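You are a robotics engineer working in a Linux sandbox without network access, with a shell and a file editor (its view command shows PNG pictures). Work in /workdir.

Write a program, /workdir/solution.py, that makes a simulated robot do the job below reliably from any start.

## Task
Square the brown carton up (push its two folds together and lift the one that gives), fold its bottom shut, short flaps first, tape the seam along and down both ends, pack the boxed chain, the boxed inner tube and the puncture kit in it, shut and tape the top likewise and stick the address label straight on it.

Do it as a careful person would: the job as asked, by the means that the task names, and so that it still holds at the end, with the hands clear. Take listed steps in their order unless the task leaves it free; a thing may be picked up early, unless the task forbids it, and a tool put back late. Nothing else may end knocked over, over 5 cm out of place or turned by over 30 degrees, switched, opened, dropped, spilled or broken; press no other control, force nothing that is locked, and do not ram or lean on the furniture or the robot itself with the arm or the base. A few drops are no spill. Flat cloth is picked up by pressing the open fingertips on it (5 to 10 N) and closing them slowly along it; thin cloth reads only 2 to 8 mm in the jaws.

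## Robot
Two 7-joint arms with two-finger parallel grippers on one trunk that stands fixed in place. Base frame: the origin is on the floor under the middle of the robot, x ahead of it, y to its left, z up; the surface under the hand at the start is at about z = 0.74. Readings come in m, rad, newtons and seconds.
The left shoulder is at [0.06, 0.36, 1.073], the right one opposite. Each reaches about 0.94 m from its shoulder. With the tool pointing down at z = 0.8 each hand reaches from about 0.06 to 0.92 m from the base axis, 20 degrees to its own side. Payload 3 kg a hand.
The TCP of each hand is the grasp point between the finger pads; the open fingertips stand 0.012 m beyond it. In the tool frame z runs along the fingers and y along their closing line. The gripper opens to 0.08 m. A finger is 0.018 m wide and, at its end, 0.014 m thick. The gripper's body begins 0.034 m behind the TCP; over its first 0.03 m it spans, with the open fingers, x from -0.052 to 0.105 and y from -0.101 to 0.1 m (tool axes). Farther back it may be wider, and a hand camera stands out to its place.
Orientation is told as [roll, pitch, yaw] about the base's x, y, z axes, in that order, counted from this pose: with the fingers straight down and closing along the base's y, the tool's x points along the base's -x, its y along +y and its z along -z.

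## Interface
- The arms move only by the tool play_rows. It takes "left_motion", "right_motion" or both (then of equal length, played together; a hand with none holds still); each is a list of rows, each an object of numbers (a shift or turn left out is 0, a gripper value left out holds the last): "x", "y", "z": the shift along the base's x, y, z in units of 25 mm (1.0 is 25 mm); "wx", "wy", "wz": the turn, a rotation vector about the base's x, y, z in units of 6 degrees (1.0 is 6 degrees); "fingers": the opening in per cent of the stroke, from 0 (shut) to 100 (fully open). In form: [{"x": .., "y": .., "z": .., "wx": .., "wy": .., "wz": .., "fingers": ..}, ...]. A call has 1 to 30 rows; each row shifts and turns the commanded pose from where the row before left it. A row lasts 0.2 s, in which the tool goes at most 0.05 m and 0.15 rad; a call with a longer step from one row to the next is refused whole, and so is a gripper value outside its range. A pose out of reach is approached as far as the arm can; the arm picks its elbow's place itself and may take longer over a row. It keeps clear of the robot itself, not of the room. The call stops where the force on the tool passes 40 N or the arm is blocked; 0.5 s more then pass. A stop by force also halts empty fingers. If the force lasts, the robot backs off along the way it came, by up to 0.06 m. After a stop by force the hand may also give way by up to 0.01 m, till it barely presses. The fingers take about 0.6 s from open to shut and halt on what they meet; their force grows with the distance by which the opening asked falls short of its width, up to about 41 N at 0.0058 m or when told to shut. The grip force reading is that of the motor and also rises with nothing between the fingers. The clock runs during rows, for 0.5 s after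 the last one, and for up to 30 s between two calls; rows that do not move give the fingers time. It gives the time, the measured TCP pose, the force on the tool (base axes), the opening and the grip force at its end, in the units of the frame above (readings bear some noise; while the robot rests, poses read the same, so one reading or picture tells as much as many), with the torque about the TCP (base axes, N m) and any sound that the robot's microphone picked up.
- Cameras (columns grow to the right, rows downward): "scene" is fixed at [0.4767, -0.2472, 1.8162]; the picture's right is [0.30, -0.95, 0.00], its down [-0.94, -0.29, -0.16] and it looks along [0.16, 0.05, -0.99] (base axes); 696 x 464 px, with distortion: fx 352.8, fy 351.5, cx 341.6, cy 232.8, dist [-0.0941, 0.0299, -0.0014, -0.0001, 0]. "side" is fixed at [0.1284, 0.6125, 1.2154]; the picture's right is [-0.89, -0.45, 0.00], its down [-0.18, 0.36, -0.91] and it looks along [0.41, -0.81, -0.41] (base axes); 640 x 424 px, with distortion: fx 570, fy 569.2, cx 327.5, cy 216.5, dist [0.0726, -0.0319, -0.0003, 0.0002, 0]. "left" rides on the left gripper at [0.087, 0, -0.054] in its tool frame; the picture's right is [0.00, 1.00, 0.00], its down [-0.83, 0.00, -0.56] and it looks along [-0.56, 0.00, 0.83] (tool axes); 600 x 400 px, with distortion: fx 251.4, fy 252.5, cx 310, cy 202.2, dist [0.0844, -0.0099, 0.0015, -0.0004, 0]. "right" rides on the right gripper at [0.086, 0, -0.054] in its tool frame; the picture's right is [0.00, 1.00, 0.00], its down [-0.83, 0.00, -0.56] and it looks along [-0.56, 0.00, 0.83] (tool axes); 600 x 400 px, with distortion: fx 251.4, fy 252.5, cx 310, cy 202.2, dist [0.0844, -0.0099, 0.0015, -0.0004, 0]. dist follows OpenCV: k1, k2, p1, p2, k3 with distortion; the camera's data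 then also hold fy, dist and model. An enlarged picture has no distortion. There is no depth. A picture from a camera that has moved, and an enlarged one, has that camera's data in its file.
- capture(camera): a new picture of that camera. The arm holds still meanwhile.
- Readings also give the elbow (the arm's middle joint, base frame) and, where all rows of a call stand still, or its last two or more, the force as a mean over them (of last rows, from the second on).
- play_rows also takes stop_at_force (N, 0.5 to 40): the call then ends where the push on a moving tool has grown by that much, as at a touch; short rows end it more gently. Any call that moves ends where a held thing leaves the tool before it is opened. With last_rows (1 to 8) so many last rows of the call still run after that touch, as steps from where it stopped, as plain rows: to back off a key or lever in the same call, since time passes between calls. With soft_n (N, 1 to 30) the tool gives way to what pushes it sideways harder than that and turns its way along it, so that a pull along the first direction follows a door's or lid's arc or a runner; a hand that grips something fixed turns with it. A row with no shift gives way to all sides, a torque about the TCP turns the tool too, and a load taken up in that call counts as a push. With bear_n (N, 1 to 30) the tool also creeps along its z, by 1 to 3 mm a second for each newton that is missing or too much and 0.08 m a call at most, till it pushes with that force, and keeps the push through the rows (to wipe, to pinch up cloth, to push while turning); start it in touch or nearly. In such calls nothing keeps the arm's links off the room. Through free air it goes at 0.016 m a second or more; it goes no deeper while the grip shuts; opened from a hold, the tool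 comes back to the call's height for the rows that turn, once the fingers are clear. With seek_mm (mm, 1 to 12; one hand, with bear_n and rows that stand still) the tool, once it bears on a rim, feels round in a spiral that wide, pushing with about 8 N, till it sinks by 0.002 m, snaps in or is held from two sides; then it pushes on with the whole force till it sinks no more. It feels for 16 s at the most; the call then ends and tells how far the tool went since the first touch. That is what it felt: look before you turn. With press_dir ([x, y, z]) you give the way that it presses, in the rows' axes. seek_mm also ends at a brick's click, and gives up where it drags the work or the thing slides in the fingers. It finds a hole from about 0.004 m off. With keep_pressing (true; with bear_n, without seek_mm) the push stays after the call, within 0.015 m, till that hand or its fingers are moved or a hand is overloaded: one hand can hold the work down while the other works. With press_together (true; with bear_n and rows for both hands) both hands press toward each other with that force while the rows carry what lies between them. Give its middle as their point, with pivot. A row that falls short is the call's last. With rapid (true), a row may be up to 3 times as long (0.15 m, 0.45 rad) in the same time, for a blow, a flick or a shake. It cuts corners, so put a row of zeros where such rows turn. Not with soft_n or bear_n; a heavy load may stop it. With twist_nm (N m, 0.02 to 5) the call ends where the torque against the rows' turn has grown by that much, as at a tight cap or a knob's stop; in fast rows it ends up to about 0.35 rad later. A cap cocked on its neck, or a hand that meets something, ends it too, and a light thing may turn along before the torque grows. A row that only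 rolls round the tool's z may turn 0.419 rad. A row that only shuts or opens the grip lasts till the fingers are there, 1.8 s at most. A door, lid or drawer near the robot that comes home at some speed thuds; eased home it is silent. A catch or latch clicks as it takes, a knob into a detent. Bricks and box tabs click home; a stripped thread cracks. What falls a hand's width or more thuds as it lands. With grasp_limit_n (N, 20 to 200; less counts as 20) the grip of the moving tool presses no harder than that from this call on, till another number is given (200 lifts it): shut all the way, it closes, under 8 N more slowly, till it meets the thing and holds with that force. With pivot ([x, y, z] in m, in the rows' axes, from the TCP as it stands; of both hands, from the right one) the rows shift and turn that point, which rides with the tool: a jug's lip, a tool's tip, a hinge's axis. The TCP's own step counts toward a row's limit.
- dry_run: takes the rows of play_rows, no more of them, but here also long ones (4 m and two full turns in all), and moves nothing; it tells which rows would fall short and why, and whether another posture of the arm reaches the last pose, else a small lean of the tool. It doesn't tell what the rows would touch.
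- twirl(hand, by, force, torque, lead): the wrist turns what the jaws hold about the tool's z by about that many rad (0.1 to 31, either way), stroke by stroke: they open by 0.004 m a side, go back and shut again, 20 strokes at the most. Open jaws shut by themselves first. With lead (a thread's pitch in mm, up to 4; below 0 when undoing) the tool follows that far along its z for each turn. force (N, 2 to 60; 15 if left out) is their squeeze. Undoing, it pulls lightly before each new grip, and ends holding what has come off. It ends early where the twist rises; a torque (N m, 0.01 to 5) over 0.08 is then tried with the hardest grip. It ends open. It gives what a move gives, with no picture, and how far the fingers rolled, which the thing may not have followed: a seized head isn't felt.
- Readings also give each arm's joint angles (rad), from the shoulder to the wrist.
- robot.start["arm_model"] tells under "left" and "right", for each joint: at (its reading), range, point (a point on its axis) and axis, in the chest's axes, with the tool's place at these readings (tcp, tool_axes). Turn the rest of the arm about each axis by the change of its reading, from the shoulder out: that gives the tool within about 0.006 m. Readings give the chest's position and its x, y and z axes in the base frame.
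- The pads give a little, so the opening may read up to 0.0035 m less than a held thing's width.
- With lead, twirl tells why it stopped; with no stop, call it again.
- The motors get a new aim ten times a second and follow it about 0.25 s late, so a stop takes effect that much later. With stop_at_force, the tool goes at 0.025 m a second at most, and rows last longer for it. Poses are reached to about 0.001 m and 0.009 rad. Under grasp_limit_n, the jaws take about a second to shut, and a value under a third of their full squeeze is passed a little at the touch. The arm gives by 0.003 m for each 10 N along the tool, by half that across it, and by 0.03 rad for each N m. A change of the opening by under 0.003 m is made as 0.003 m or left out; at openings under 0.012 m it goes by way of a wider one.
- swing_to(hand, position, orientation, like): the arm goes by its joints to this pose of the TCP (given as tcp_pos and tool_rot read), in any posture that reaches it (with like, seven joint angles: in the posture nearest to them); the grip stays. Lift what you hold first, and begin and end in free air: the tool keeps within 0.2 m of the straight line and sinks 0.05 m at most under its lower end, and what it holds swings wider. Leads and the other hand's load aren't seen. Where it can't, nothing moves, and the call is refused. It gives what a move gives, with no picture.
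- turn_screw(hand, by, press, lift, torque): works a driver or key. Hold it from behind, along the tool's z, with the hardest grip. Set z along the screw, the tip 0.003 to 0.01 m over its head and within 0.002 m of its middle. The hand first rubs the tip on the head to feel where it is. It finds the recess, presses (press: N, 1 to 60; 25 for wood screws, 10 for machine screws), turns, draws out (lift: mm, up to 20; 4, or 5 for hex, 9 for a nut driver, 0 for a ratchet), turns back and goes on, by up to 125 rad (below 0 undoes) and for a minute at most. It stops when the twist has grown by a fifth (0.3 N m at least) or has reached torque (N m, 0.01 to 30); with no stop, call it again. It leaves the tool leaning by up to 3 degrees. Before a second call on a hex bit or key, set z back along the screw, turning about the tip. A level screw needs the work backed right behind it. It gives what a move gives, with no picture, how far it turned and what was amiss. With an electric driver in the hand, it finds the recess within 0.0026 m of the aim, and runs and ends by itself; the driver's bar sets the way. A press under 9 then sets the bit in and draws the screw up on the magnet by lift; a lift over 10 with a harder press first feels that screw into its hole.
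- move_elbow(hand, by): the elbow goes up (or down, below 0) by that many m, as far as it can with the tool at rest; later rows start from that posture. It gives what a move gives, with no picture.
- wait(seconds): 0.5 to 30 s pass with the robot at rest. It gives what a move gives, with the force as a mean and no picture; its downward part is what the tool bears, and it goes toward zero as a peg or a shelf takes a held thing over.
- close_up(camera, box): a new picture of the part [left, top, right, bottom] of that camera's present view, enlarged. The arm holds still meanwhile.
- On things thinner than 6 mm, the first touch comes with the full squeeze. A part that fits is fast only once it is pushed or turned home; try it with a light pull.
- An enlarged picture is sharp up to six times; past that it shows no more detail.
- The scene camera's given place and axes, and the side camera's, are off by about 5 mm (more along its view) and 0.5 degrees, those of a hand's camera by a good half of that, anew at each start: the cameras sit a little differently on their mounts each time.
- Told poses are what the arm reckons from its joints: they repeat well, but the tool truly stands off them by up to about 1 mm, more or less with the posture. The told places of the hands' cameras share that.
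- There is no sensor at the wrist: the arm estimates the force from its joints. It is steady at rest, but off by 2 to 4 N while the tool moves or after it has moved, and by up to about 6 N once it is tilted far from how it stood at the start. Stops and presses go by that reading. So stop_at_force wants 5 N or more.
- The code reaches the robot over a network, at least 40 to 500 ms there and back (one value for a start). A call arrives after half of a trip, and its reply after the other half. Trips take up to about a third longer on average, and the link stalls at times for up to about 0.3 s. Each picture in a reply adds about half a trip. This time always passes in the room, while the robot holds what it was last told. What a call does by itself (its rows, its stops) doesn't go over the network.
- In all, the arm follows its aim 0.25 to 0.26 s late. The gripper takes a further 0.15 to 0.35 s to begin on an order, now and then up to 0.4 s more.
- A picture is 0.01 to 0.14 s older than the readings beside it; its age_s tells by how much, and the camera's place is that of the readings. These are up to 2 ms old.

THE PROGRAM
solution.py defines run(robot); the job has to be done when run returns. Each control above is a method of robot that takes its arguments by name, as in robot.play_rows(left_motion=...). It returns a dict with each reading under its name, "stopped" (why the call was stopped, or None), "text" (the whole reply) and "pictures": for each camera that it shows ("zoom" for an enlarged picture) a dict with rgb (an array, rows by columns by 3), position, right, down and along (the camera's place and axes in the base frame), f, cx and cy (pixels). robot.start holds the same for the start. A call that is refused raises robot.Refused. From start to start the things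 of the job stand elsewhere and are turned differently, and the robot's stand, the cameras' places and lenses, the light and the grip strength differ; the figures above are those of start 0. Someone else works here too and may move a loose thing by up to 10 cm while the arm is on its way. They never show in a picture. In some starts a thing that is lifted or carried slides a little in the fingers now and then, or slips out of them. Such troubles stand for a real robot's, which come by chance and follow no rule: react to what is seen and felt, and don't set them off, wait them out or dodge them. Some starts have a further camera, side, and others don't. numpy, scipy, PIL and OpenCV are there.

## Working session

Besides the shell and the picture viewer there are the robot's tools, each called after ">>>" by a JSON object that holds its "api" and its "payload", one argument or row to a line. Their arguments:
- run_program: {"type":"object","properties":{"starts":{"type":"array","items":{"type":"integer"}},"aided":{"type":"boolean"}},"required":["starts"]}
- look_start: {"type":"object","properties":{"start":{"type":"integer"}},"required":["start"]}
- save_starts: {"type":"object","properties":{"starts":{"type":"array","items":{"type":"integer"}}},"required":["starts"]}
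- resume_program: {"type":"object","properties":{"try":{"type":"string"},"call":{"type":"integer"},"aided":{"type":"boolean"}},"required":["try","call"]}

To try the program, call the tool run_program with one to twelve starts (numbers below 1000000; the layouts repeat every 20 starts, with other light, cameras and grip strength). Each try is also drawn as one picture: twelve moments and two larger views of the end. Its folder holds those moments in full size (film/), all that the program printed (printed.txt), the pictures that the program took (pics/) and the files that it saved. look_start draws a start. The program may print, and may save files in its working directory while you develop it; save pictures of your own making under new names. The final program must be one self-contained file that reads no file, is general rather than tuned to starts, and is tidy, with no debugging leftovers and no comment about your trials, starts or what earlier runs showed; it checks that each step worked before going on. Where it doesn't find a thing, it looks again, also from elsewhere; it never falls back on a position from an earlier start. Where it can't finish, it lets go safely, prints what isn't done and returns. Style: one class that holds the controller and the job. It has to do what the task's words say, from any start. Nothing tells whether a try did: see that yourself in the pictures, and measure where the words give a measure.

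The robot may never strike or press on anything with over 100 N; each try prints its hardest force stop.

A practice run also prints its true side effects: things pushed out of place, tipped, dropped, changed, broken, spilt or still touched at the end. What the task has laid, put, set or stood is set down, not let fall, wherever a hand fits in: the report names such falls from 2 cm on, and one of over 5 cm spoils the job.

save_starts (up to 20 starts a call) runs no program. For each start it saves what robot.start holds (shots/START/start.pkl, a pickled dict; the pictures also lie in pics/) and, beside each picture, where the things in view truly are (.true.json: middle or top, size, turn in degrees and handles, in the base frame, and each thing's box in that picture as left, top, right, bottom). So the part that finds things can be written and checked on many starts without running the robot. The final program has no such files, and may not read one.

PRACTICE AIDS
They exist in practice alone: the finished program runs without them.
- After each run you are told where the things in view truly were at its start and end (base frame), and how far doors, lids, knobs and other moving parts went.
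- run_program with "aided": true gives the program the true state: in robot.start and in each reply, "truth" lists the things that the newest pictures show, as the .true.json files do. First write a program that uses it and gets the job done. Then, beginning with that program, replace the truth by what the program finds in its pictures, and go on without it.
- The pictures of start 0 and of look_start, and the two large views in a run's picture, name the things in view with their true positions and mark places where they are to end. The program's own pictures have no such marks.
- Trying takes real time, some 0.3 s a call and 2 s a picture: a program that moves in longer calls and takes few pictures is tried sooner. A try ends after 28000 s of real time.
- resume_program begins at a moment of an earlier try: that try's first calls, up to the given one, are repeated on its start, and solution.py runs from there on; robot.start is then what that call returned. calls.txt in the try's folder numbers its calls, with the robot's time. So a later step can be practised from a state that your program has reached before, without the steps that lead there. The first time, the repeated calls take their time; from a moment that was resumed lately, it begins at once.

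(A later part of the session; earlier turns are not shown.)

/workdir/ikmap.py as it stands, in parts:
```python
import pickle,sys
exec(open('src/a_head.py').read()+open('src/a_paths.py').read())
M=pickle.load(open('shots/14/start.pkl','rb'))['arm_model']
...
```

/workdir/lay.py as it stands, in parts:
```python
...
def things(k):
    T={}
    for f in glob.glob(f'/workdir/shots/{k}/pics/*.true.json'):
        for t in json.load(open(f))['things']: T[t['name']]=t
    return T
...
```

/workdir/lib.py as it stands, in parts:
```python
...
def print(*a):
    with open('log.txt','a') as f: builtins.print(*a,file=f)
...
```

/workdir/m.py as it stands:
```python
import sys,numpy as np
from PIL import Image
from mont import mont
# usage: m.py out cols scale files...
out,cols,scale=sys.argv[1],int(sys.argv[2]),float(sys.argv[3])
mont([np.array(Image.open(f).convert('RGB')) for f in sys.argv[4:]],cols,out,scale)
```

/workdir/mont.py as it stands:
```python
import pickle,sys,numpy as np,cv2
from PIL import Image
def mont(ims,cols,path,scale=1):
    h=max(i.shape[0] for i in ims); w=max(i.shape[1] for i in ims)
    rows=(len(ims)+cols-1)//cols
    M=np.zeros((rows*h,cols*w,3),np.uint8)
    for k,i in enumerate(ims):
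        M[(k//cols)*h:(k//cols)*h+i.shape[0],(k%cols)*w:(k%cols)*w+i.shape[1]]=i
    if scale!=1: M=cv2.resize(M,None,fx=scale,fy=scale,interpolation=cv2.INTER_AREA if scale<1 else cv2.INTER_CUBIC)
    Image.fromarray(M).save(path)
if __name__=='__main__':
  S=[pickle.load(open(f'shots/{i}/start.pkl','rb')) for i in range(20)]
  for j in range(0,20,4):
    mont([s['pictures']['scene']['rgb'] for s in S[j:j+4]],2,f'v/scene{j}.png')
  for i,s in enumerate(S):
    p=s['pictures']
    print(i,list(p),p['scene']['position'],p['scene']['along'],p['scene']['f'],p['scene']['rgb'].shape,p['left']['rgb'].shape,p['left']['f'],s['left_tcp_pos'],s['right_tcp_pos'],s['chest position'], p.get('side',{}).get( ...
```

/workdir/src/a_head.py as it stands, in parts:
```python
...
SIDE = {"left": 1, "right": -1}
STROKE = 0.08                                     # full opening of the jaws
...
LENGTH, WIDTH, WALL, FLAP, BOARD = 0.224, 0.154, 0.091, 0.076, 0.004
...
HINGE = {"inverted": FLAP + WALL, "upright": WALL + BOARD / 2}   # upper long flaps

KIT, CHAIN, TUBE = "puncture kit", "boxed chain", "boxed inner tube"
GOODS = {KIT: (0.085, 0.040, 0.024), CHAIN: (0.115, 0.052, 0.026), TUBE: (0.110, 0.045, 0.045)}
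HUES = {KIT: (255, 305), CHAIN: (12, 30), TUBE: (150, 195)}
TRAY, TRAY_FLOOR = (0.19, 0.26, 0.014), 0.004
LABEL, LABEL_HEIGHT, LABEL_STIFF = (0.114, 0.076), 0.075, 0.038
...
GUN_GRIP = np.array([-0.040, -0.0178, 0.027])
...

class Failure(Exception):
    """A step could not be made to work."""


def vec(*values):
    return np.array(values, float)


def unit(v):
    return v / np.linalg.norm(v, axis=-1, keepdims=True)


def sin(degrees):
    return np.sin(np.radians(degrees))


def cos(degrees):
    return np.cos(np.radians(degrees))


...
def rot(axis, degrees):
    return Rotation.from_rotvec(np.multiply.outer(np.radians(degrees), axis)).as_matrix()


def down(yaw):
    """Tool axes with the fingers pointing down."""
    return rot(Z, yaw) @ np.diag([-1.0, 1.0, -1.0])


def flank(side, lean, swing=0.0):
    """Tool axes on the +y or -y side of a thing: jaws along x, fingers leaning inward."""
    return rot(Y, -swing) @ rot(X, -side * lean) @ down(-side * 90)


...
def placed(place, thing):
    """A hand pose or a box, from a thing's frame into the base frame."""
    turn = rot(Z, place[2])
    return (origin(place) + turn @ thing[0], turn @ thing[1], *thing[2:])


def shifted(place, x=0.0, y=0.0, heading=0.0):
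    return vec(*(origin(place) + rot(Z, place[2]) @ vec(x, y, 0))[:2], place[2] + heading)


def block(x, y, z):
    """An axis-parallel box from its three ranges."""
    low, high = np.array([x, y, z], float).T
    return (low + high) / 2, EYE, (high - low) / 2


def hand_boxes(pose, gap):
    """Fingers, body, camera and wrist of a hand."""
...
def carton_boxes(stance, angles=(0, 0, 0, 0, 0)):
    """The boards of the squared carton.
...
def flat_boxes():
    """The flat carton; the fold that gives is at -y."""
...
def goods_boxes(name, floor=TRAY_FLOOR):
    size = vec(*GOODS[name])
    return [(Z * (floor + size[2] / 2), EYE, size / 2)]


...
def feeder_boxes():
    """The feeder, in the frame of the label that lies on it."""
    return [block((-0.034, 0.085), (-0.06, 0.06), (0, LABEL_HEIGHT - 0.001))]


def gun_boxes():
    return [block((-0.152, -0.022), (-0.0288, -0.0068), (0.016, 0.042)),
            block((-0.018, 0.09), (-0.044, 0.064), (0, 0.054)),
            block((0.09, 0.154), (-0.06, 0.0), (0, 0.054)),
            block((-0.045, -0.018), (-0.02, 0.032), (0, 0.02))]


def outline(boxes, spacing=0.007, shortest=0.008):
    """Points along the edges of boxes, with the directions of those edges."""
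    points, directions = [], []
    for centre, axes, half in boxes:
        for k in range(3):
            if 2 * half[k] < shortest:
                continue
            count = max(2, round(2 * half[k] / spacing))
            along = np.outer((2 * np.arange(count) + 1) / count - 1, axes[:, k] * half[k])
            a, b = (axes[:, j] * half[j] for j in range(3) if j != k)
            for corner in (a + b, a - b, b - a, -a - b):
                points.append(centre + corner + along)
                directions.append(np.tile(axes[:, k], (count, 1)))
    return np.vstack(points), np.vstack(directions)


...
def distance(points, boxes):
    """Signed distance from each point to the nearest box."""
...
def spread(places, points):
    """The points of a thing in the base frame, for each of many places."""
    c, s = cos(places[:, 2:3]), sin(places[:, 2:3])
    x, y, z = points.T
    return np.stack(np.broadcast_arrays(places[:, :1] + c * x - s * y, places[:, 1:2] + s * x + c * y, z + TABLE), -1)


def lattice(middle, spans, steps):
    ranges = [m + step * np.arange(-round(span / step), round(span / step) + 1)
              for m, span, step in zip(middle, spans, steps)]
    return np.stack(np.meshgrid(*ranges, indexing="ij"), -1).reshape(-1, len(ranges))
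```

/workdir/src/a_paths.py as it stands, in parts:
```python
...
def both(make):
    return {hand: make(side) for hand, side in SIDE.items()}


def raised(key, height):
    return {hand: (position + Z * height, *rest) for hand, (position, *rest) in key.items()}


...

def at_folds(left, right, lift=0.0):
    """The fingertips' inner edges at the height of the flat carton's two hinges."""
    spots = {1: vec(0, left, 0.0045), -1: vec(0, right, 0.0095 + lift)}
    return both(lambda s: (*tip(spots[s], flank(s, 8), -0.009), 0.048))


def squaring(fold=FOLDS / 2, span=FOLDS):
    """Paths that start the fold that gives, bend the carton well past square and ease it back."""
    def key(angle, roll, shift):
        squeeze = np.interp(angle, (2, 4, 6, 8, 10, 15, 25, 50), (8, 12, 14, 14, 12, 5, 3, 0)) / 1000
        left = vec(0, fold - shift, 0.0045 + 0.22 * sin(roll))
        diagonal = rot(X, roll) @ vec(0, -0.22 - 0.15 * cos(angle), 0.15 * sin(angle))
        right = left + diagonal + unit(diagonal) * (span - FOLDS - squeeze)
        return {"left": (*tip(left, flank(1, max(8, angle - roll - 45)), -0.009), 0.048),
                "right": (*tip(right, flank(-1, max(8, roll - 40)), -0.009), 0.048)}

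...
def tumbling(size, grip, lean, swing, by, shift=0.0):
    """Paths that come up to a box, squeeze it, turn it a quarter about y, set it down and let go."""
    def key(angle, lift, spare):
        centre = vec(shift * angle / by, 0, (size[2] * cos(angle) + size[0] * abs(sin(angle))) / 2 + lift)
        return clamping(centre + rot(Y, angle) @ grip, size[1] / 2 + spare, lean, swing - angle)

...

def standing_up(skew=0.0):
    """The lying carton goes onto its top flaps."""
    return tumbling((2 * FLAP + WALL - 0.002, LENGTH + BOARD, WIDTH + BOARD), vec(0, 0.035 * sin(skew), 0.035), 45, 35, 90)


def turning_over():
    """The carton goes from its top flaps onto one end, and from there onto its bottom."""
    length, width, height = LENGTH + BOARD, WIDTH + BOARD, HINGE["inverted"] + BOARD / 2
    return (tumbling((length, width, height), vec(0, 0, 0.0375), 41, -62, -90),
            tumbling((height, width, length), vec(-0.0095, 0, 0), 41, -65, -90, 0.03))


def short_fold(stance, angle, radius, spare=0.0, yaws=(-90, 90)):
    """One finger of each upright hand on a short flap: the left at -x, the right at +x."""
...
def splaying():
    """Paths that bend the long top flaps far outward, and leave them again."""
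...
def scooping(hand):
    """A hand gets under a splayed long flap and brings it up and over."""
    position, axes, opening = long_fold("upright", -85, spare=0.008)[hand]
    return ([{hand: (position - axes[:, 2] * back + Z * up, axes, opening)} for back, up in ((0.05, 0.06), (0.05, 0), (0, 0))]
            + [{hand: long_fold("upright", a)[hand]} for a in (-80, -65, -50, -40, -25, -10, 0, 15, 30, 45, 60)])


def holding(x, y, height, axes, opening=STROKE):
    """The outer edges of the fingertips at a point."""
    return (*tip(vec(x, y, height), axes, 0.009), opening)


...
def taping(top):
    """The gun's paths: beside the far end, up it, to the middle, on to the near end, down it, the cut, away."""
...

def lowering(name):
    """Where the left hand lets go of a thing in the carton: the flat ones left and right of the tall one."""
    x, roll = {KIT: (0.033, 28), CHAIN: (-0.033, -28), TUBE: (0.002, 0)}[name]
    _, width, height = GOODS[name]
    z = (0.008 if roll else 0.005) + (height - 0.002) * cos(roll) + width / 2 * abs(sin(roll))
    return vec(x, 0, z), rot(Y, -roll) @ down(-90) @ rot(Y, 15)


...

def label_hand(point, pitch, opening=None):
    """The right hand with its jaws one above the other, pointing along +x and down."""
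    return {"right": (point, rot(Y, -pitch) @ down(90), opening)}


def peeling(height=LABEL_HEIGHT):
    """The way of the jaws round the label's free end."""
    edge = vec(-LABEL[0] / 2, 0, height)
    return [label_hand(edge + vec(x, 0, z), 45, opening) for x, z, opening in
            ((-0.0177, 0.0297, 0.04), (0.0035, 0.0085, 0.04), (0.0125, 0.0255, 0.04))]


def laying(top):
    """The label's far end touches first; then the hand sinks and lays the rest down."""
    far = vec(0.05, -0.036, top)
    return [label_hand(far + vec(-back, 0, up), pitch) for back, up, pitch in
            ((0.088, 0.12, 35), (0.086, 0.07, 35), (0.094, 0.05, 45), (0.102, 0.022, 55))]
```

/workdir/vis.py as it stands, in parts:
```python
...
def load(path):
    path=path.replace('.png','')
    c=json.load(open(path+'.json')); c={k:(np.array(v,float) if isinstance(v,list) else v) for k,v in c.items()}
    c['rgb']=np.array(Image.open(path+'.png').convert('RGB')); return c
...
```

```bash
cd /workdir; python3 - <<'E'
s=open('src/a_paths.py').read()
a=s.index('def lowering'); b=s.index('def label_hand')
s=s[:a]+'''def lowering(name, hand):
    """Where a hand lets go of a thing in the carton: the flat ones on either side of the tall one."""
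    x, roll = {KIT: (0.033, 28), CHAIN: (-0.033, -28), TUBE: (0.002, 0)}[name]
    _, width, height = GOODS[name]
    z = (0.008 if roll else 0.005) + (height - 0.002) * cos(roll) + width / 2 * abs(sin(roll))
    return {hand: (vec(x, 0, z), rot(Y, -roll) @ down(-90 * SIDE[hand]) @ rot(Y, 15), None)}


def grasping(name, hand, yaw, floor=TRAY_FLOOR):
    """The open jaws round the top of a thing that is to be packed."""
    _, width, height = GOODS[name]
    return {hand: (Z * (floor + height - 0.002), down(yaw) @ rot(Y, 15), width + 0.018)}


def pinching_ends(height=0.0, opening=None):
    """The jaws of both hands round the short flaps of the upright carton."""
    return both(lambda s: (vec(-s * LENGTH / 2, s * 0.045, 0.152 + height), down(-s * 90), opening))


'''+s[b:]
s+='''def work(boxes, *parts, errand=None):
    """What a piece of work asks of the carton's place.

    parts are (path, rough posture); an errand is a path in the base frame that must pass the carton.
    """
    hands = [box for path, _ in parts for key in path for p, axes, opening in key.values()
             for box in hand_boxes((p, axes), STROKE if opening is None else opening)]
    points = outline(hands + boxes, 0.012, 0)[0]
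    points = points[np.argsort(points[:, 2])]
    points = points[np.unique(np.round(points[:, :2] / 0.012), axis=0, return_index=True)[1]]
    visitors = [box for key in errand or () for p, axes, _ in key.values() for box in hand_boxes((p, axes), STROKE)]
    return SimpleNamespace(parts=parts, low=points[points[:, 2] < 0.1], carton=outline(boxes, 0.015)[0], visitors=visitors)


'''
open('src/a_paths.py','w').write(s)
s=open('src/a_head.py').read()
s=s.replace('''

class Failure''','''
# Rough postures, from the shoulder to the wrist; the left arm's readings are mirrored.
BESIDE = (0.0, 0.6, 0.3, 1.9, 0.6, 0.9, -1.6)
ABOVE = (0.0, 0.3, 0.0, 2.2, 0.0, 0.7, 0.0)
AT_GUN = (0.0, 0.0, 0.0, 2.3, 0.0, 0.8, 1.4)
WITH_GUN = (0.0, 0.6, 0.15, 1.64, 1.7, 1.26, 0.87)
WITH_LABEL = (-0.15, 0.61, 0.21, 1.97, -2.39, 0.3, 0.87)


class Failure''',1)
s=s.replace('''def shifted(''','''def key_at(place, key):
    return {hand: placed(place, pose) for hand, pose in key.items()}


def shifted(''')
open('src/a_head.py','w').write(s)
E
cat > src/d_plan.py <<'E'
    # -------------------------------------------------------- choosing where to work

    def kinematics(self, hand, joints):
        """TCP positions, tool axes and Jacobians for many postures."""
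        model = self.arms[hand]
        turn, shift = np.tile(self.chest[1], (len(joints), 1, 1)), np.tile(self.chest[0], (len(joints), 1))
        axes, points = [], []
        for axis, point, angle in zip(model["axis"], model["point"], (joints - model["at"]).T):
            axes.append(turn @ axis)
            points.append(turn @ point + shift)
            turn = turn @ rot(unit(vec(*axis)), np.degrees(angle))
            shift = points[-1] - turn @ point
        tcp, axes = turn @ model["tcp"] + shift, np.stack(axes, 1)
        jacobian = np.concatenate([np.cross(axes, tcp[:, None] - np.stack(points, 1)), axes], 2)
        return tcp, turn @ np.transpose(model["tool_axes"]), jacobian.transpose(0, 2, 1)

    def joint_margin(self, path, posture, places):
        """For each place, how far the joints keep from their limits along a path; below 0 if out of reach."""
        margin = np.ones(len(places))
        for hand in SIDE:
            low, high = np.transpose(self.arms[hand]["range"])
            low[3] = 0.55                              # a straighter elbow adds no reach
            joints = np.tile(posture, (len(places), 1))
            for number, (position, axes, _) in enumerate(key[hand] for key in path if hand in key):
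                position, axes = spread(places, position[None])[:, 0], rot(Z, places[:, 2]) @ axes
                for left_to_go in range(9 if number else 22, -1, -1):
                    tcp, tool, jacobian = self.kinematics(hand, joints)
                    error = np.c_[position - tcp, Rotation.from_matrix(axes @ tool.transpose(0, 2, 1)).as_rotvec()]
                    ease = (np.exp((low - joints) / 0.3) - np.exp((joints - high) / 0.3)) * 0.15 * (left_to_go > 3)
                    wanted = error[..., None] - jacobian @ ease[..., None]
                    step = ease + (jacobian.transpose(0, 2, 1) @ np.linalg.solve(
                        jacobian @ jacobian.transpose(0, 2, 1) + 1e-4 * np.eye(6), wanted))[..., 0]
                    joints = np.clip(joints + step / np.maximum(1, abs(step).max(1, keepdims=True) / 0.4), low, high)
                miss = np.linalg.norm(error * vec(1, 1, 1, 0.2, 0.2, 0.2), axis=1)
                spare = np.minimum(joints - low, high - joints).min(1)
                margin = np.minimum(margin, np.where(miss > 0.002, -10 * miss, spare))
        return margin

    def obstacles(self, without=()):
        return self.clutter + [placed(place, box) for name, place in self.things.items() if name not in without
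                               for box in SOLIDS[name]]

    def rate(self, job, places):
        """How well each place suits a piece of work: 1 is ample and 0 is the limit."""
        if isinstance(job, list):
            return np.max([self.rate(way, places) for way in job], axis=0)
        obstacles, room = self.obstacles(), []
        for part in np.array_split(places, 1 + len(places) // 100):
            carton = spread(part, job.carton)
            support = carton[:, job.carton[:, 2] < 0.005, 0].min(1) - self.edge + 0.03
            room.append(np.min([support, distance(spread(part, job.low), obstacles).min(1),
                                distance(carton, job.visitors).min(1)], axis=0))
        rating = np.concatenate(room) / 0.02
        for path, posture in job.parts:
            hopeful = rating >= min(0, rating.max())
            rating[hopeful] = np.minimum(rating[hopeful], self.joint_margin(path, posture, places[hopeful]) / 0.2)
        return np.minimum(rating, 1)

    def best_place(self, jobs):
        """A place that suits the next piece of work, and as many of the following ones as can be."""
        places = lattice((0.56, -0.12, -4), (0.11, 0.21, 20), (0.01, 0.014, 5))
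        rating = self.rate(jobs[0], places)
        places, rating = (a[rating >= min(0.4, rating.max())] for a in (places, rating))
        for job in jobs[1:]:
            further = np.minimum(rating, self.rate(job, places))
            if further.max() < 0.4:
                break
            places, rating = places[further >= 0.4], further[further >= 0.4]
        crowd = np.linalg.norm((places[:, None] - places) * vec(1, 1, 0.002), axis=-1) < 0.025
        return places[np.argmax(rating + 0.01 * (crowd @ rating))]

    def squaring_job(self):
        _, bend, ease = squaring()
        aside = vec(0, -0.025, 0)
        turning = [{hand: (p + aside, *rest) for hand, (p, *rest) in key.items()} for path in standing_up() for key in path]
        return work(flat_boxes(), ([at_folds(0.195, -0.2)] + bend[::3] + ease[::3] + ease[-2:], BESIDE), (turning[::2], BESIDE))

    def taping_job(self, stance):
        paths = taping(HINGE[stance] + BOARD / 2)
        gun = paths.near_end + paths.first_half + paths.second_half + paths.descent[-1:] + paths.cut[-1:]
        return work(carton_boxes(stance, (90, 90, 45, 45, 0)), (gun, WITH_GUN),
                    ([{"left": holding(0, 0.06, HINGE[stance], flank(1, 40))}], BESIDE),
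                    errand=[key_at(self.things[GUN], {"right": (GUN_GRIP, down(0), None)})])

    @staticmethod
    def turning_job():
        return work(carton_boxes("inverted"), *(([key for path in flip for key in path][::2], BESIDE) for flip in turning_over()))

    @staticmethod
    def splaying_job():
        return work(carton_boxes("upright"), (splaying()[0][::3], BESIDE))

    def packing_ways(self, name):
        """For each hand that can pick a thing up: how it does so, and what that asks of the carton's place."""
        ways, place = {}, self.things[name]
        for hand, side in SIDE.items():
            margins = {yaw: self.joint_margin([raised(grasping(name, hand, yaw), z) for z in (0.2, 0)],
                                              ABOVE[:6] + (-math.radians(abs(yaw)),), place[None])[0]
                       for yaw in (0, -180 * side)}
            yaw = max(margins, key=lambda y: margins[y] + 0.2 * (y == 0))
            if margins[yaw] > 0.05:
                fetch = [key_at(place, raised(grasping(name, hand, yaw), z)) for z in (0, 0.04, 0.08, 0.12)]
                ways[hand, yaw] = work(carton_boxes("upright", (0, 0, -79, -79, 0)),
                                       ([raised(lowering(name, hand), z) for z in (0.2, 0)], BESIDE), errand=fetch)
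        if not ways:
            raise Failure(f"the {name} is out of reach")
        return ways

    @staticmethod
    def shutting_job():
        return work(carton_boxes("upright"), ([short_fold("upright", 0, 0.1, 0.012), short_fold("upright", 135, 0.036)], BESIDE),
                    (scooping("left")[:6] + scooping("right")[:6], BESIDE))

    def labelling_job(self):
        return work(carton_boxes("upright", (90, 90, 90, 90, 0)), (laying(HINGE["upright"])[::3], WITH_LABEL),
                    errand=[key_at(self.things[LABEL_NAME], key) for key in peeling()])

E
python3 - <<'E'
s=open('/workdir/src/a_head.py').read()
s=s.replace('''KIT, CHAIN, TUBE = "puncture kit", "boxed chain", "boxed inner tube"
''','''KIT, CHAIN, TUBE = "puncture kit", "boxed chain", "boxed inner tube"
TRAY_NAME, LABEL_NAME, GUN = "tray", "label", "tape gun"
''')
s=s.replace('''def outline(''','''SOLIDS = {name: goods_boxes(name) for name in GOODS} | {
    TRAY_NAME: [(Z * TRAY[2] / 2, EYE, vec(*TRAY) / 2)], GUN: gun_boxes(),
    LABEL_NAME: feeder_boxes() + [block((-LABEL[0] / 2, 0), (-LABEL[1] / 2, LABEL[1] / 2), (0.03, LABEL_HEIGHT))]}


def outline(''',1)
open('/workdir/src/a_head.py','w').write(s)
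E
cat > plan_test.py <<'E'
import pickle,glob,time,sys
exec(open('src/a_head.py').read()+open('src/a_paths.py').read()+'class P:\n'+open('src/d_plan.py').read())
from lay import things
S=pickle.load(open('shots/14/start.pkl','rb'))
def world(k):
    T=things(k); T.update(pickle.load(open(glob.glob(f'runs/04[45]_start{k}')[0]+'/truth.pkl','rb'))[0])
    o=P(); o.arms=S['arm_model']; o.chest=(vec(0,0,1.073),EYE)
    pl=lambda n,a=0:vec(*T[n]['centre'][:2],T[n]['yaw']+a)
    o.things={n:pl(n) for n in GOODS}|{TRAY_NAME:pl('order tray',90),LABEL_NAME:pl('address label',90),GUN:pl('red tape gun')}
    o.edge=round((o.things[TRAY_NAME][0]-.15-.29)/.05)*.05+.29; sh=T.get('folded orange t-shirt')
    if sh: o.edge=round((sh['centre'][0]-.42-.29)/.05)*.05+.29
    o.clutter=[(vec(o.edge+.424,sh['centre'][1] if sh else o.things[TRAY_NAME][1]+.1,.76),EYE,vec(.125,.11,.022))]
    o.flat=shifted(pl('brown carton',90),0,-.075); return o
if __name__=='__main__':
  for k in map(int,sys.argv[1:]):
    o=world(k); t0=time.time(); f=lambda p:f'({p[0]:.2f},{p[1]:.3f},{p[2]:.0f})'
    out=f'{k} edge {o.edge:.2f} tray {f(o.things[TRAY_NAME])} flat {f(o.flat)}'
    j=o.squaring_job(); p=o.best_place([j]); out+=f' S1 {f(p)} {o.rate(j,p[None])[0]:.2f}\n    '
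    J=[('tape',o.taping_job('inverted')),('flip',o.turning_job()),('splay',o.splaying_job())]+[(n,o.packing_ways(n)) for n in GOODS]+[('shut',o.shutting_job()),('tape',o.taping_job('upright')),('label',o.labelling_job())]
    L=[list(j.values()) if isinstance(j,dict) else j for n,j in J]; p=None
    for i,(n,j) in enumerate(J):
        if p is None or o.rate(L[i],p[None])[0]<.2: p=o.best_place(L[i:i+2] if i==0 else L[i:i+1] if i==1 else L[i:]); out+=f' =>{f(p)}'
        out+=f' {n[-5:]} '+(','.join(f'{h[0]}{abs(y)}:{o.rate(w,p[None])[0]:.1f}' for (h,y),w in j.items()) if isinstance(j,dict) else f'{o.rate(j,p[None])[0]:.1f}')
        if n=='flip': p=shifted(p,.03)
        if n in GOODS: del o.things[n]
    print(out,f'{time.time()-t0:.0f}s',flush=True)
E
export OMP_NUM_THREADS=1; (python3 plan_test.py 0 1 2 3 4 > p1.txt 2>&1 &  python3 plan_test.py 5 6 7 8 9 > p2.txt 2>&1; wait); cat p1.txt p2.txt
```

```text
0 edge 0.34 tray (0.51,0.109,-4) flat (0.50,-0.258,-10) S1 (0.54,-0.274,-4) 0.09
     =>(0.58,-0.120,6) tape 0.6 flip 0.6 splay 0.6 =>(0.64,-0.218,-19) e kit l0:-0.9,r0:0.9 chain l0:-44.2,r0:0.9  tube l0:-9.5,r180:0.9 shut 0.8 tape 0.8 label 0.9 79s
1 edge 0.49 tray (0.64,0.223,-4) flat (0.66,-0.136,-27) S1 (0.60,-0.120,-4) 0.10
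     =>(0.65,-0.064,-4) tape 1.0 flip 1.0 splay 1.0 =>(0.63,-0.148,-19) e kit l0:1.0,r180:0.7 chain l0:-28.8,r180:1.0  tube l0:1.0 shut 1.0 tape 0.9 label 1.0 75s
2 edge 0.39 tray (0.55,0.210,1) flat (0.52,-0.151,-4) S1 (0.53,-0.176,-14) 0.38
     =>(0.61,-0.064,-4) tape 0.9 flip 0.8 splay 1.0 =>(0.64,-0.162,-14) e kit l0:0.9,r0:0.9 chain l0:-41.0,r180:1.0  tube l0:-7.8,r180:1.0 shut 1.0 tape 1.0 label 1.0 76s
3 edge 0.44 tray (0.61,0.219,-3) flat (0.61,-0.137,27) S1 (0.57,-0.134,6) 0.25
     =>(0.62,-0.064,-4) tape 1.0 flip 1.0 splay 1.0 =>(0.61,-0.134,6) e kit l0:0.6,r180:0.9 chain l0:-24.0,r180:1.0  tube l0:1.0 shut 1.0 tape 1.0 label 1.0 69s
4 edge 0.39 tray (0.53,0.162,-2) flat (0.54,-0.194,-12) S1 (0.56,-0.190,-9) 0.10
     =>(0.60,-0.078,1) tape 0.8 flip 0.7 splay 1.0 =>(0.61,-0.190,1) e kit l0:0.9,r0:0.9 chain l0:-26.2,r0:0.9  tube l0:-13.1,r180:0.9 shut 0.9 tape 0.9 label 0.9 61s
5 edge 0.29 tray (0.45,0.174,6) flat (0.43,-0.225,-18) S1 (0.52,-0.190,-14) 0.39
     =>(0.57,-0.050,11) tape 0.9 flip 0.7 splay 1.0 =>(0.62,-0.134,-19) e kit l0:0.9,r0:0.9 chain l0:-23.8,r0:1.0  tube l0:1.0,r180:1.0 shut 0.8 tape 0.9 label 1.0 91s
6 edge 0.49 tray (0.65,0.160,-4) flat (0.63,-0.182,-8) S1 (0.61,-0.232,1) 0.09
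     =>(0.62,-0.120,1) tape 1.0 flip 0.8 splay 1.0 =>(0.62,-0.260,1) e kit l0:-15.7,r180:1.0 chain l0:-40.1,r180:1.0 =>(0.62,-0.106,-14)  tube l0:1.0 shut 1.0 tape 1.0 label 1.0 86s
7 edge 0.49 tray (0.64,0.103,2) flat (0.70,-0.257,-6) S1 (0.59,-0.246,1) 0.14
     =>(0.64,-0.176,1) tape 1.0 flip 0.9 splay 1.0 =>(0.61,-0.260,-9) e kit l0:-8.2,r0:1.0 chain l0:-38.2,r180:1.0  tube l0:-30.8,r180:1.0 shut 0.7 tape 0.7 label 0.9 58s
8 edge 0.39 tray (0.53,0.283,-4) flat (0.53,-0.080,1) S1 (0.51,-0.106,-4) 0.38
     =>(0.57,-0.008,-9) tape 1.0 flip 1.0 splay 1.0 =>(0.63,-0.036,-19) e kit l0:-0.5,r180:0.9 chain l0:1.0,r180:1.0  tube l0:1.0 shut 0.9 tape 1.0 label 1.0 74s
9 edge 0.29 tray (0.46,0.204,2) flat (0.47,-0.139,0) S1 (0.46,-0.232,6) 0.31
     =>(0.57,-0.050,-14) tape 0.7 flip 0.7 splay 1.0 =>(0.60,-0.120,-24) e kit l0:1.0,r0:1.0 chain l0:-6.4,r0:1.0  tube l0:1.0,r180:1.0 shut 0.9 tape 0.9 label 1.0 64s
```

```bash
cd /workdir; python3 - <<'E'
s=open('src/d_plan.py').read()
a=s.index('        obstacles, room = self.obstacles(), []'); b=s.index('    def best_place')
s=s[:a]+'''
        def room(points, boxes):
            return lambda some: np.concatenate([distance(spread(part, points), boxes).min(1) / 0.02
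                                                for part in np.array_split(some, 1 + len(some) // 50)])

        feet, obstacles = job.carton[job.carton[:, 2] < 0.005], self.obstacles()
        tests = [lambda some: (spread(some, feet)[..., 0].min(1) - self.edge + 0.03) / 0.02,
                 room(job.low[::9], obstacles), room(job.carton[::15], job.visitors),
                 room(job.low, obstacles), room(job.carton, job.visitors)]
        tests += [lambda some, part=part: self.joint_margin(*part, some) / 0.2 for part in job.parts]
        rating = np.ones(len(places))
        for test in tests:
            hopeful = rating >= min(0, rating.max() - 0.3)
            rating[hopeful] = np.minimum(rating[hopeful], test(places[hopeful]))
        return rating

'''+s[b:]
open('src/d_plan.py','w').write(s)
E
cat > t.py <<'E'
exec(open('plan_test.py').read().split("if __name__")[0])
for k,p in ((0,(.54,-.274,-4)),(1,(.6,-.12,-4)),(4,(.56,-.19,-9)),(6,(.61,-.232,1)),(7,(.59,-.246,1))):
    o=world(k); j=o.squaring_job(); p=vec(*p)
    P_=spread(p[None],j.low)[0]; d=distance(P_,o.obstacles()); i=d.argmin()
    print(k,round(d[i],4),j.low[i].round(3),[o.joint_margin(*pt,p[None]).round(2) for pt in j.parts])
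o=world(0)
places=lattice((.56,-.16,0),(.06,.12,10),(.03,.06,10))
for lean in (45,40):
  for sw in (35,28,21):
    t=tumbling((2 * FLAP + WALL - 0.002, LENGTH + BOARD, WIDTH + BOARD), vec(0, 0, 0.035), lean, sw, 90)
    m=o.joint_margin([k for p in t for k in p][::2],BESIDE,places).reshape(5,5,3)
    print(lean,sw); 
    for r in m: print('   ',' | '.join(' '.join(f'{int(max(-9,v*100)):3d}' for v in c) for c in r.T))
E
python3 t.py
```

```text
0 0.0019 [-0.012 -0.33   0.056] [array([0.56]), array([0.07])]
1 0.002 [-0.034  0.213  0.002] [array([0.73]), array([0.22])]
4 0.002 [ 0.012 -0.33   0.056] [array([0.54]), array([0.17])]
6 0.0019 [-0.    -0.33   0.056] [array([0.81]), array([0.11])]
7 0.0028 [ 0.012 -0.33   0.056] [array([0.76]), array([0.07])]
45 35
     10  10   6   0  -9 |  -9  15  10   3   1 |  -9   5   6  -2  -9
     16  13   8   2  -3 |  -8  17  14   7   5 |  -9  -9  10   3   0
     -9  16  11   5   1 |   3   1  18  12   9 |  -9  -9  15   8   3
     -9  -9  14   9   5 |   9   7  22  16  13 |  -9  -9  -9  13   8
     -9  -9  -9  -9   9 |  -9  14  13  19  17 |  -9  -9  -9  17  13
45 28
     22  30  27  22  15 |   2  32  24  19  20 |  -9  17  18  13   9
      2  34  30  24  18 |   8  36  28  24  25 |  -9  25  25  18  14
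     -9   0  33  28  21 |  14  11  32  28  30 |  -3  -9  29  23  18
     -9  -9  -9  23  26 |  15  19  36  34  36 |  -9   0  33  28  23
     -9  -9  -9  -9  -9 |  -9   9  25  41  46 |  -9  -9  -9  -9  -9
45 21
     31  35  33  34  39 |  13  48  42  41  46 |  -5  33  34  29  30
     -9  31  42  43  43 |  20  56  48  48  52 |   3  42  43  35  34
     -9  -9  23  43  47 |  31  24  55  57  61 |   8  37  48  40  39
     -9  -9  -9  -9  16 |  -9  36  55  64  67 |  -9  -9   6  22  25
     -9  -9  -9  -9  -9 |  -9  -9  25  43  52 |  -9  -9  -9  -9  -9
40 35
      8   5   3  -6  -9 |  -9  -9  11   5   0 |  -9  -9   5   0  -9
     -9  11   5   0  -8 |  -2  -9  15  10   4 |  -9  -9  10   6   0
     -9  -9   8   2   0 |   4   0  -3  14   9 |  -9  -9  -9  10   6
     -9  -9  -9   6   5 |   4   6   5  19  13 |  -3  -9  -9  15  11
     -9  -9  -9  -9  -9 |  -9  -9  11  11  17 |  -9  -9  -9  -9  -4
40 28
     22  18  26  20  12 |   5   1  29  21  19 |  -9  -9  19  17   8
     -9  25  29  23  16 |  11   7  33  26  24 |   0  -9  27  23  15
     -9  -9  17  26  20 |  18  12  37  31  29 |   4   0  -9  28  21
     -9  -9  -9  -9  17 |  -9  19  17  35  35 |  -9  -9   1  28  26
     -9  -9  -9  -9  -9 |  -9  -9  16  39  45 |  -9  -9  -9  -9  -9
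40 21
     -9  34  32  34  40 |  18  45  43  43  47 |   5  38  36  34  30
     -9  -9  38  43  44 |  27  19  51  51  55 |  10   5  46  41  36
     -9  -9  -9  23  38 |  10  30  56  61  64 |  -9  11  39  45  42
     -9  -9  -9  -9  -9 |  -9   5  38  54  63 |  -9  -9  -9  -9  -9
     -9  -9  -9  -9  -9 |  -9  -9  -9  21  35 |  -9  -9  -9  -9  -9
```

```bash
cd /workdir; python3 - <<'E'
s=open('src/a_paths.py').read()
s=s.replace("return both(lambda s: (*tip(spots[s], flank(s, 8), -0.009), 0.048))","return both(lambda s: (*tip(spots[s], flank(s, 6 + 2 * s), -0.009), 0.048))")
s=s.replace("flank(-1, max(8, roll - 40))","flank(-1, min(4 + angle / 5, 8))")
s=s.replace("def at_folds(left, right, lift=0.0):","def at_folds(left, right):").replace("0.0095 + lift","0.0095")
s=s.replace('''def standing_up(skew=0.0):''','''def standing_up(swing, skew=0.0):''').replace("0.035), 45, 35, 90)","0.035), 45, swing, 90)")
open('src/a_paths.py','w').write(s)
s=open('src/d_plan.py').read()
a=s.index('    def squaring_job'); b=s.index('    def taping_job')
s=s[:a]+'''    @staticmethod
    def standing_ways(aside=0.0, *parts):
        """The hands may turn the lying carton over different parts of their swing."""
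        return {swing: work(flat_boxes() if parts else carton_boxes("lying"), *parts,
                            ([{hand: (p + Y * aside, *rest) for hand, (p, *rest) in key.items()}
                              for path in standing_up(swing) for key in path][::2], BESIDE)) for swing in (29, 21)}

    def squaring_ways(self):
        _, bend, ease = squaring()
        return self.standing_ways(-0.025, ([at_folds(0.193, -0.193)] + bend[::3] + ease[::3] + ease[-2:], BESIDE))

'''+s[b:]
s=s.replace('''        if isinstance(job, list):
            return np.max([self.rate(way, places) for way in job], axis=0)''','''        if isinstance(job, dict):
            return np.max([self.rate(way, places) for way in job.values()], axis=0)''')
open('src/d_plan.py','w').write(s)
s=open('plan_test.py').read()
s=s.replace("o.squaring_job()","o.squaring_ways()").replace("L=[list(j.values()) if isinstance(j,dict) else j for n,j in J]","L=[j for n,j in J]").replace("    J=[","    if k<10: print(out,time.time()-t0); continue\n    J=[")
open('plan_test.py','w').write(s)
E
export OMP_NUM_THREADS=1; (python3 plan_test.py 0 1 2 3 4 10 11 12 13 14 > p1.txt 2>&1 &  python3 plan_test.py 5 6 7 8 9 15 16 17 18 19 > p2.txt 2>&1; wait); cat p1.txt p2.txt | grep -v '^ *[0-9.]*$'
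```

```text
0 edge 0.34 tray (0.51,0.109,-4) flat (0.50,-0.258,-10) S1 (0.47,-0.274,-9) 0.53
1 edge 0.49 tray (0.64,0.223,-4) flat (0.66,-0.136,-27) S1 (0.61,-0.204,1) 0.34
2 edge 0.39 tray (0.55,0.210,1) flat (0.52,-0.151,-4) S1 (0.53,-0.162,-9) 0.53
3 edge 0.44 tray (0.61,0.219,-3) flat (0.61,-0.137,27) S1 (0.59,-0.204,1) 0.53
4 edge 0.39 tray (0.53,0.162,-2) flat (0.54,-0.194,-12) S1 (0.53,-0.232,1) 0.53
10 edge 0.44 tray (0.59,0.245,1) flat (0.66,-0.131,20) S1 (0.58,-0.204,1) 0.34
     =>(0.63,-0.050,1) tape 1.0 flip 1.0 splay 1.0 =>(0.63,-0.134,-19) e kit l0:1.0,r180:1.0 chain l0:-29.4,r180:1.0  tube l0:1.0 shut 1.0 tape 1.0 label 1.0 37s
11 edge 0.39 tray (0.55,0.284,5) flat (0.56,-0.109,-19) S1 (0.55,-0.092,-9) 0.53
     =>(0.60,-0.022,-4) tape 1.0 flip 1.0 splay 1.0 =>(0.60,-0.092,1) e kit l0:1.0,r180:1.0 chain l0:-2.2,r180:1.0  tube l0:1.0 shut 1.0 tape 1.0 label 1.0 51s
Traceback (most recent call last):
  File "/workdir/plan_test.py", line 16, in <module>
    o=world(k); t0=time.time(); f=lambda p:f'({p[0]:.2f},{p[1]:.3f},{p[2]:.0f})'
  File "/workdir/plan_test.py", line 9, in world
    o.things={n:pl(n) for n in GOODS}|{TRAY_NAME:pl('order tray',90),LABEL_NAME:pl('address label',90),GUN:pl('red tape gun')}
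                                                                                                           ~~^^^^^^^^^^^^^^^^
  File "/workdir/plan_test.py", line 8, in <lambda>
    pl=lambda n,a=0:vec(*T[n]['centre'][:2],T[n]['yaw']+a)
                         ~^^^
KeyError: 'red tape gun'
5 edge 0.29 tray (0.45,0.174,6) flat (0.43,-0.225,-18) S1 (0.51,-0.190,-19) 0.85
6 edge 0.49 tray (0.65,0.160,-4) flat (0.63,-0.182,-8) S1 (0.61,-0.218,1) 0.47
7 edge 0.49 tray (0.64,0.103,2) flat (0.70,-0.257,-6) S1 (0.59,-0.274,1) 0.27
8 edge 0.39 tray (0.53,0.283,-4) flat (0.53,-0.080,1) S1 (0.53,-0.106,-9) 0.53
9 edge 0.29 tray (0.46,0.204,2) flat (0.47,-0.139,0) S1 (0.49,-0.162,-19) 0.53
15 edge 0.39 tray (0.56,0.120,0) flat (0.56,-0.230,0) S1 (0.53,-0.274,-4) 0.53
     =>(0.62,-0.120,1) tape 1.0 flip 0.7 splay 1.0 =>(0.63,-0.246,-9) e kit l0:-2.4,r0:0.9 chain l0:-39.5,r0:1.0  tube l0:-31.0,r180:1.0 shut 0.8 tape 0.9 label 1.0 33s
16 edge 0.34 tray (0.48,0.116,-2) flat (0.47,-0.228,4) S1 (0.50,-0.330,-4) 0.53
     =>(0.59,-0.120,11) tape 1.0 flip 0.7 splay 1.0 =>(0.65,-0.204,-24) e kit l0:1.0,r0:1.0 chain l0:-48.5,r0:1.0  tube l0:-4.1,r0:1.0 shut 0.8 tape 1.0 label 1.0 36s
17 edge 0.49 tray (0.64,0.183,1) flat (0.68,-0.229,5) S1 (0.60,-0.204,1) 0.53
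     =>(0.62,-0.092,-4) tape 0.9 flip 0.9 splay 1.0 =>(0.61,-0.176,-24) e kit l0:0.7,r180:0.1 chain l0:-26.5,r180:1.0  tube l0:0.9 shut 1.0 tape 0.6 label 1.0 22s
18 edge 0.34 tray (0.49,0.268,9) flat (0.53,-0.101,5) S1 (0.52,-0.120,-9) 0.53
     =>(0.57,-0.008,-9) tape 1.0 flip 0.9 splay 1.0 =>(0.65,-0.050,-24) e kit l0:1.0,r0:1.0 chain l0:-4.4,r180:1.0  tube l0:1.0,r180:1.0 shut 0.8 tape 1.0 label 1.0 46s
19 edge 0.44 tray (0.58,0.290,-5) flat (0.64,-0.074,23) S1 (0.60,-0.162,1) 0.53
     =>(0.62,-0.064,1) tape 1.0 flip 1.0 splay 1.0 e kit l0:0.9,r180:1.0 =>(0.58,-0.050,6) chain l0:1.0  tube l0:1.0 shut 1.0 tape 1.0 label 1.0 27s
```

```bash
cd /workdir; ls runs/045_start12/pics/; python3 m.py v/a.png 3 0.8 runs/045_start12/pics/000_scene.png runs/045_start12/pics/*[1-9]_right.png runs/045_start12/pics/*10_right.png 2>/dev/null || python3 m.py v/a.png 3 0.8 runs/045_start12/pics/000_scene.png runs/045_start12/pics/*_right.png
```

```text
000_left.json
000_left.png
000_right.json
000_right.png
000_scene.json
000_scene.png
000_side.json
000_side.png
002_left.json
002_left.png
003_right.json
003_right.png
006_left.json
006_left.png
007_right.json
007_right.png
009_left.json
009_left.png
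010_right.json
010_right.png
013_left.json
013_left.png
014_right.json
014_right.png
```

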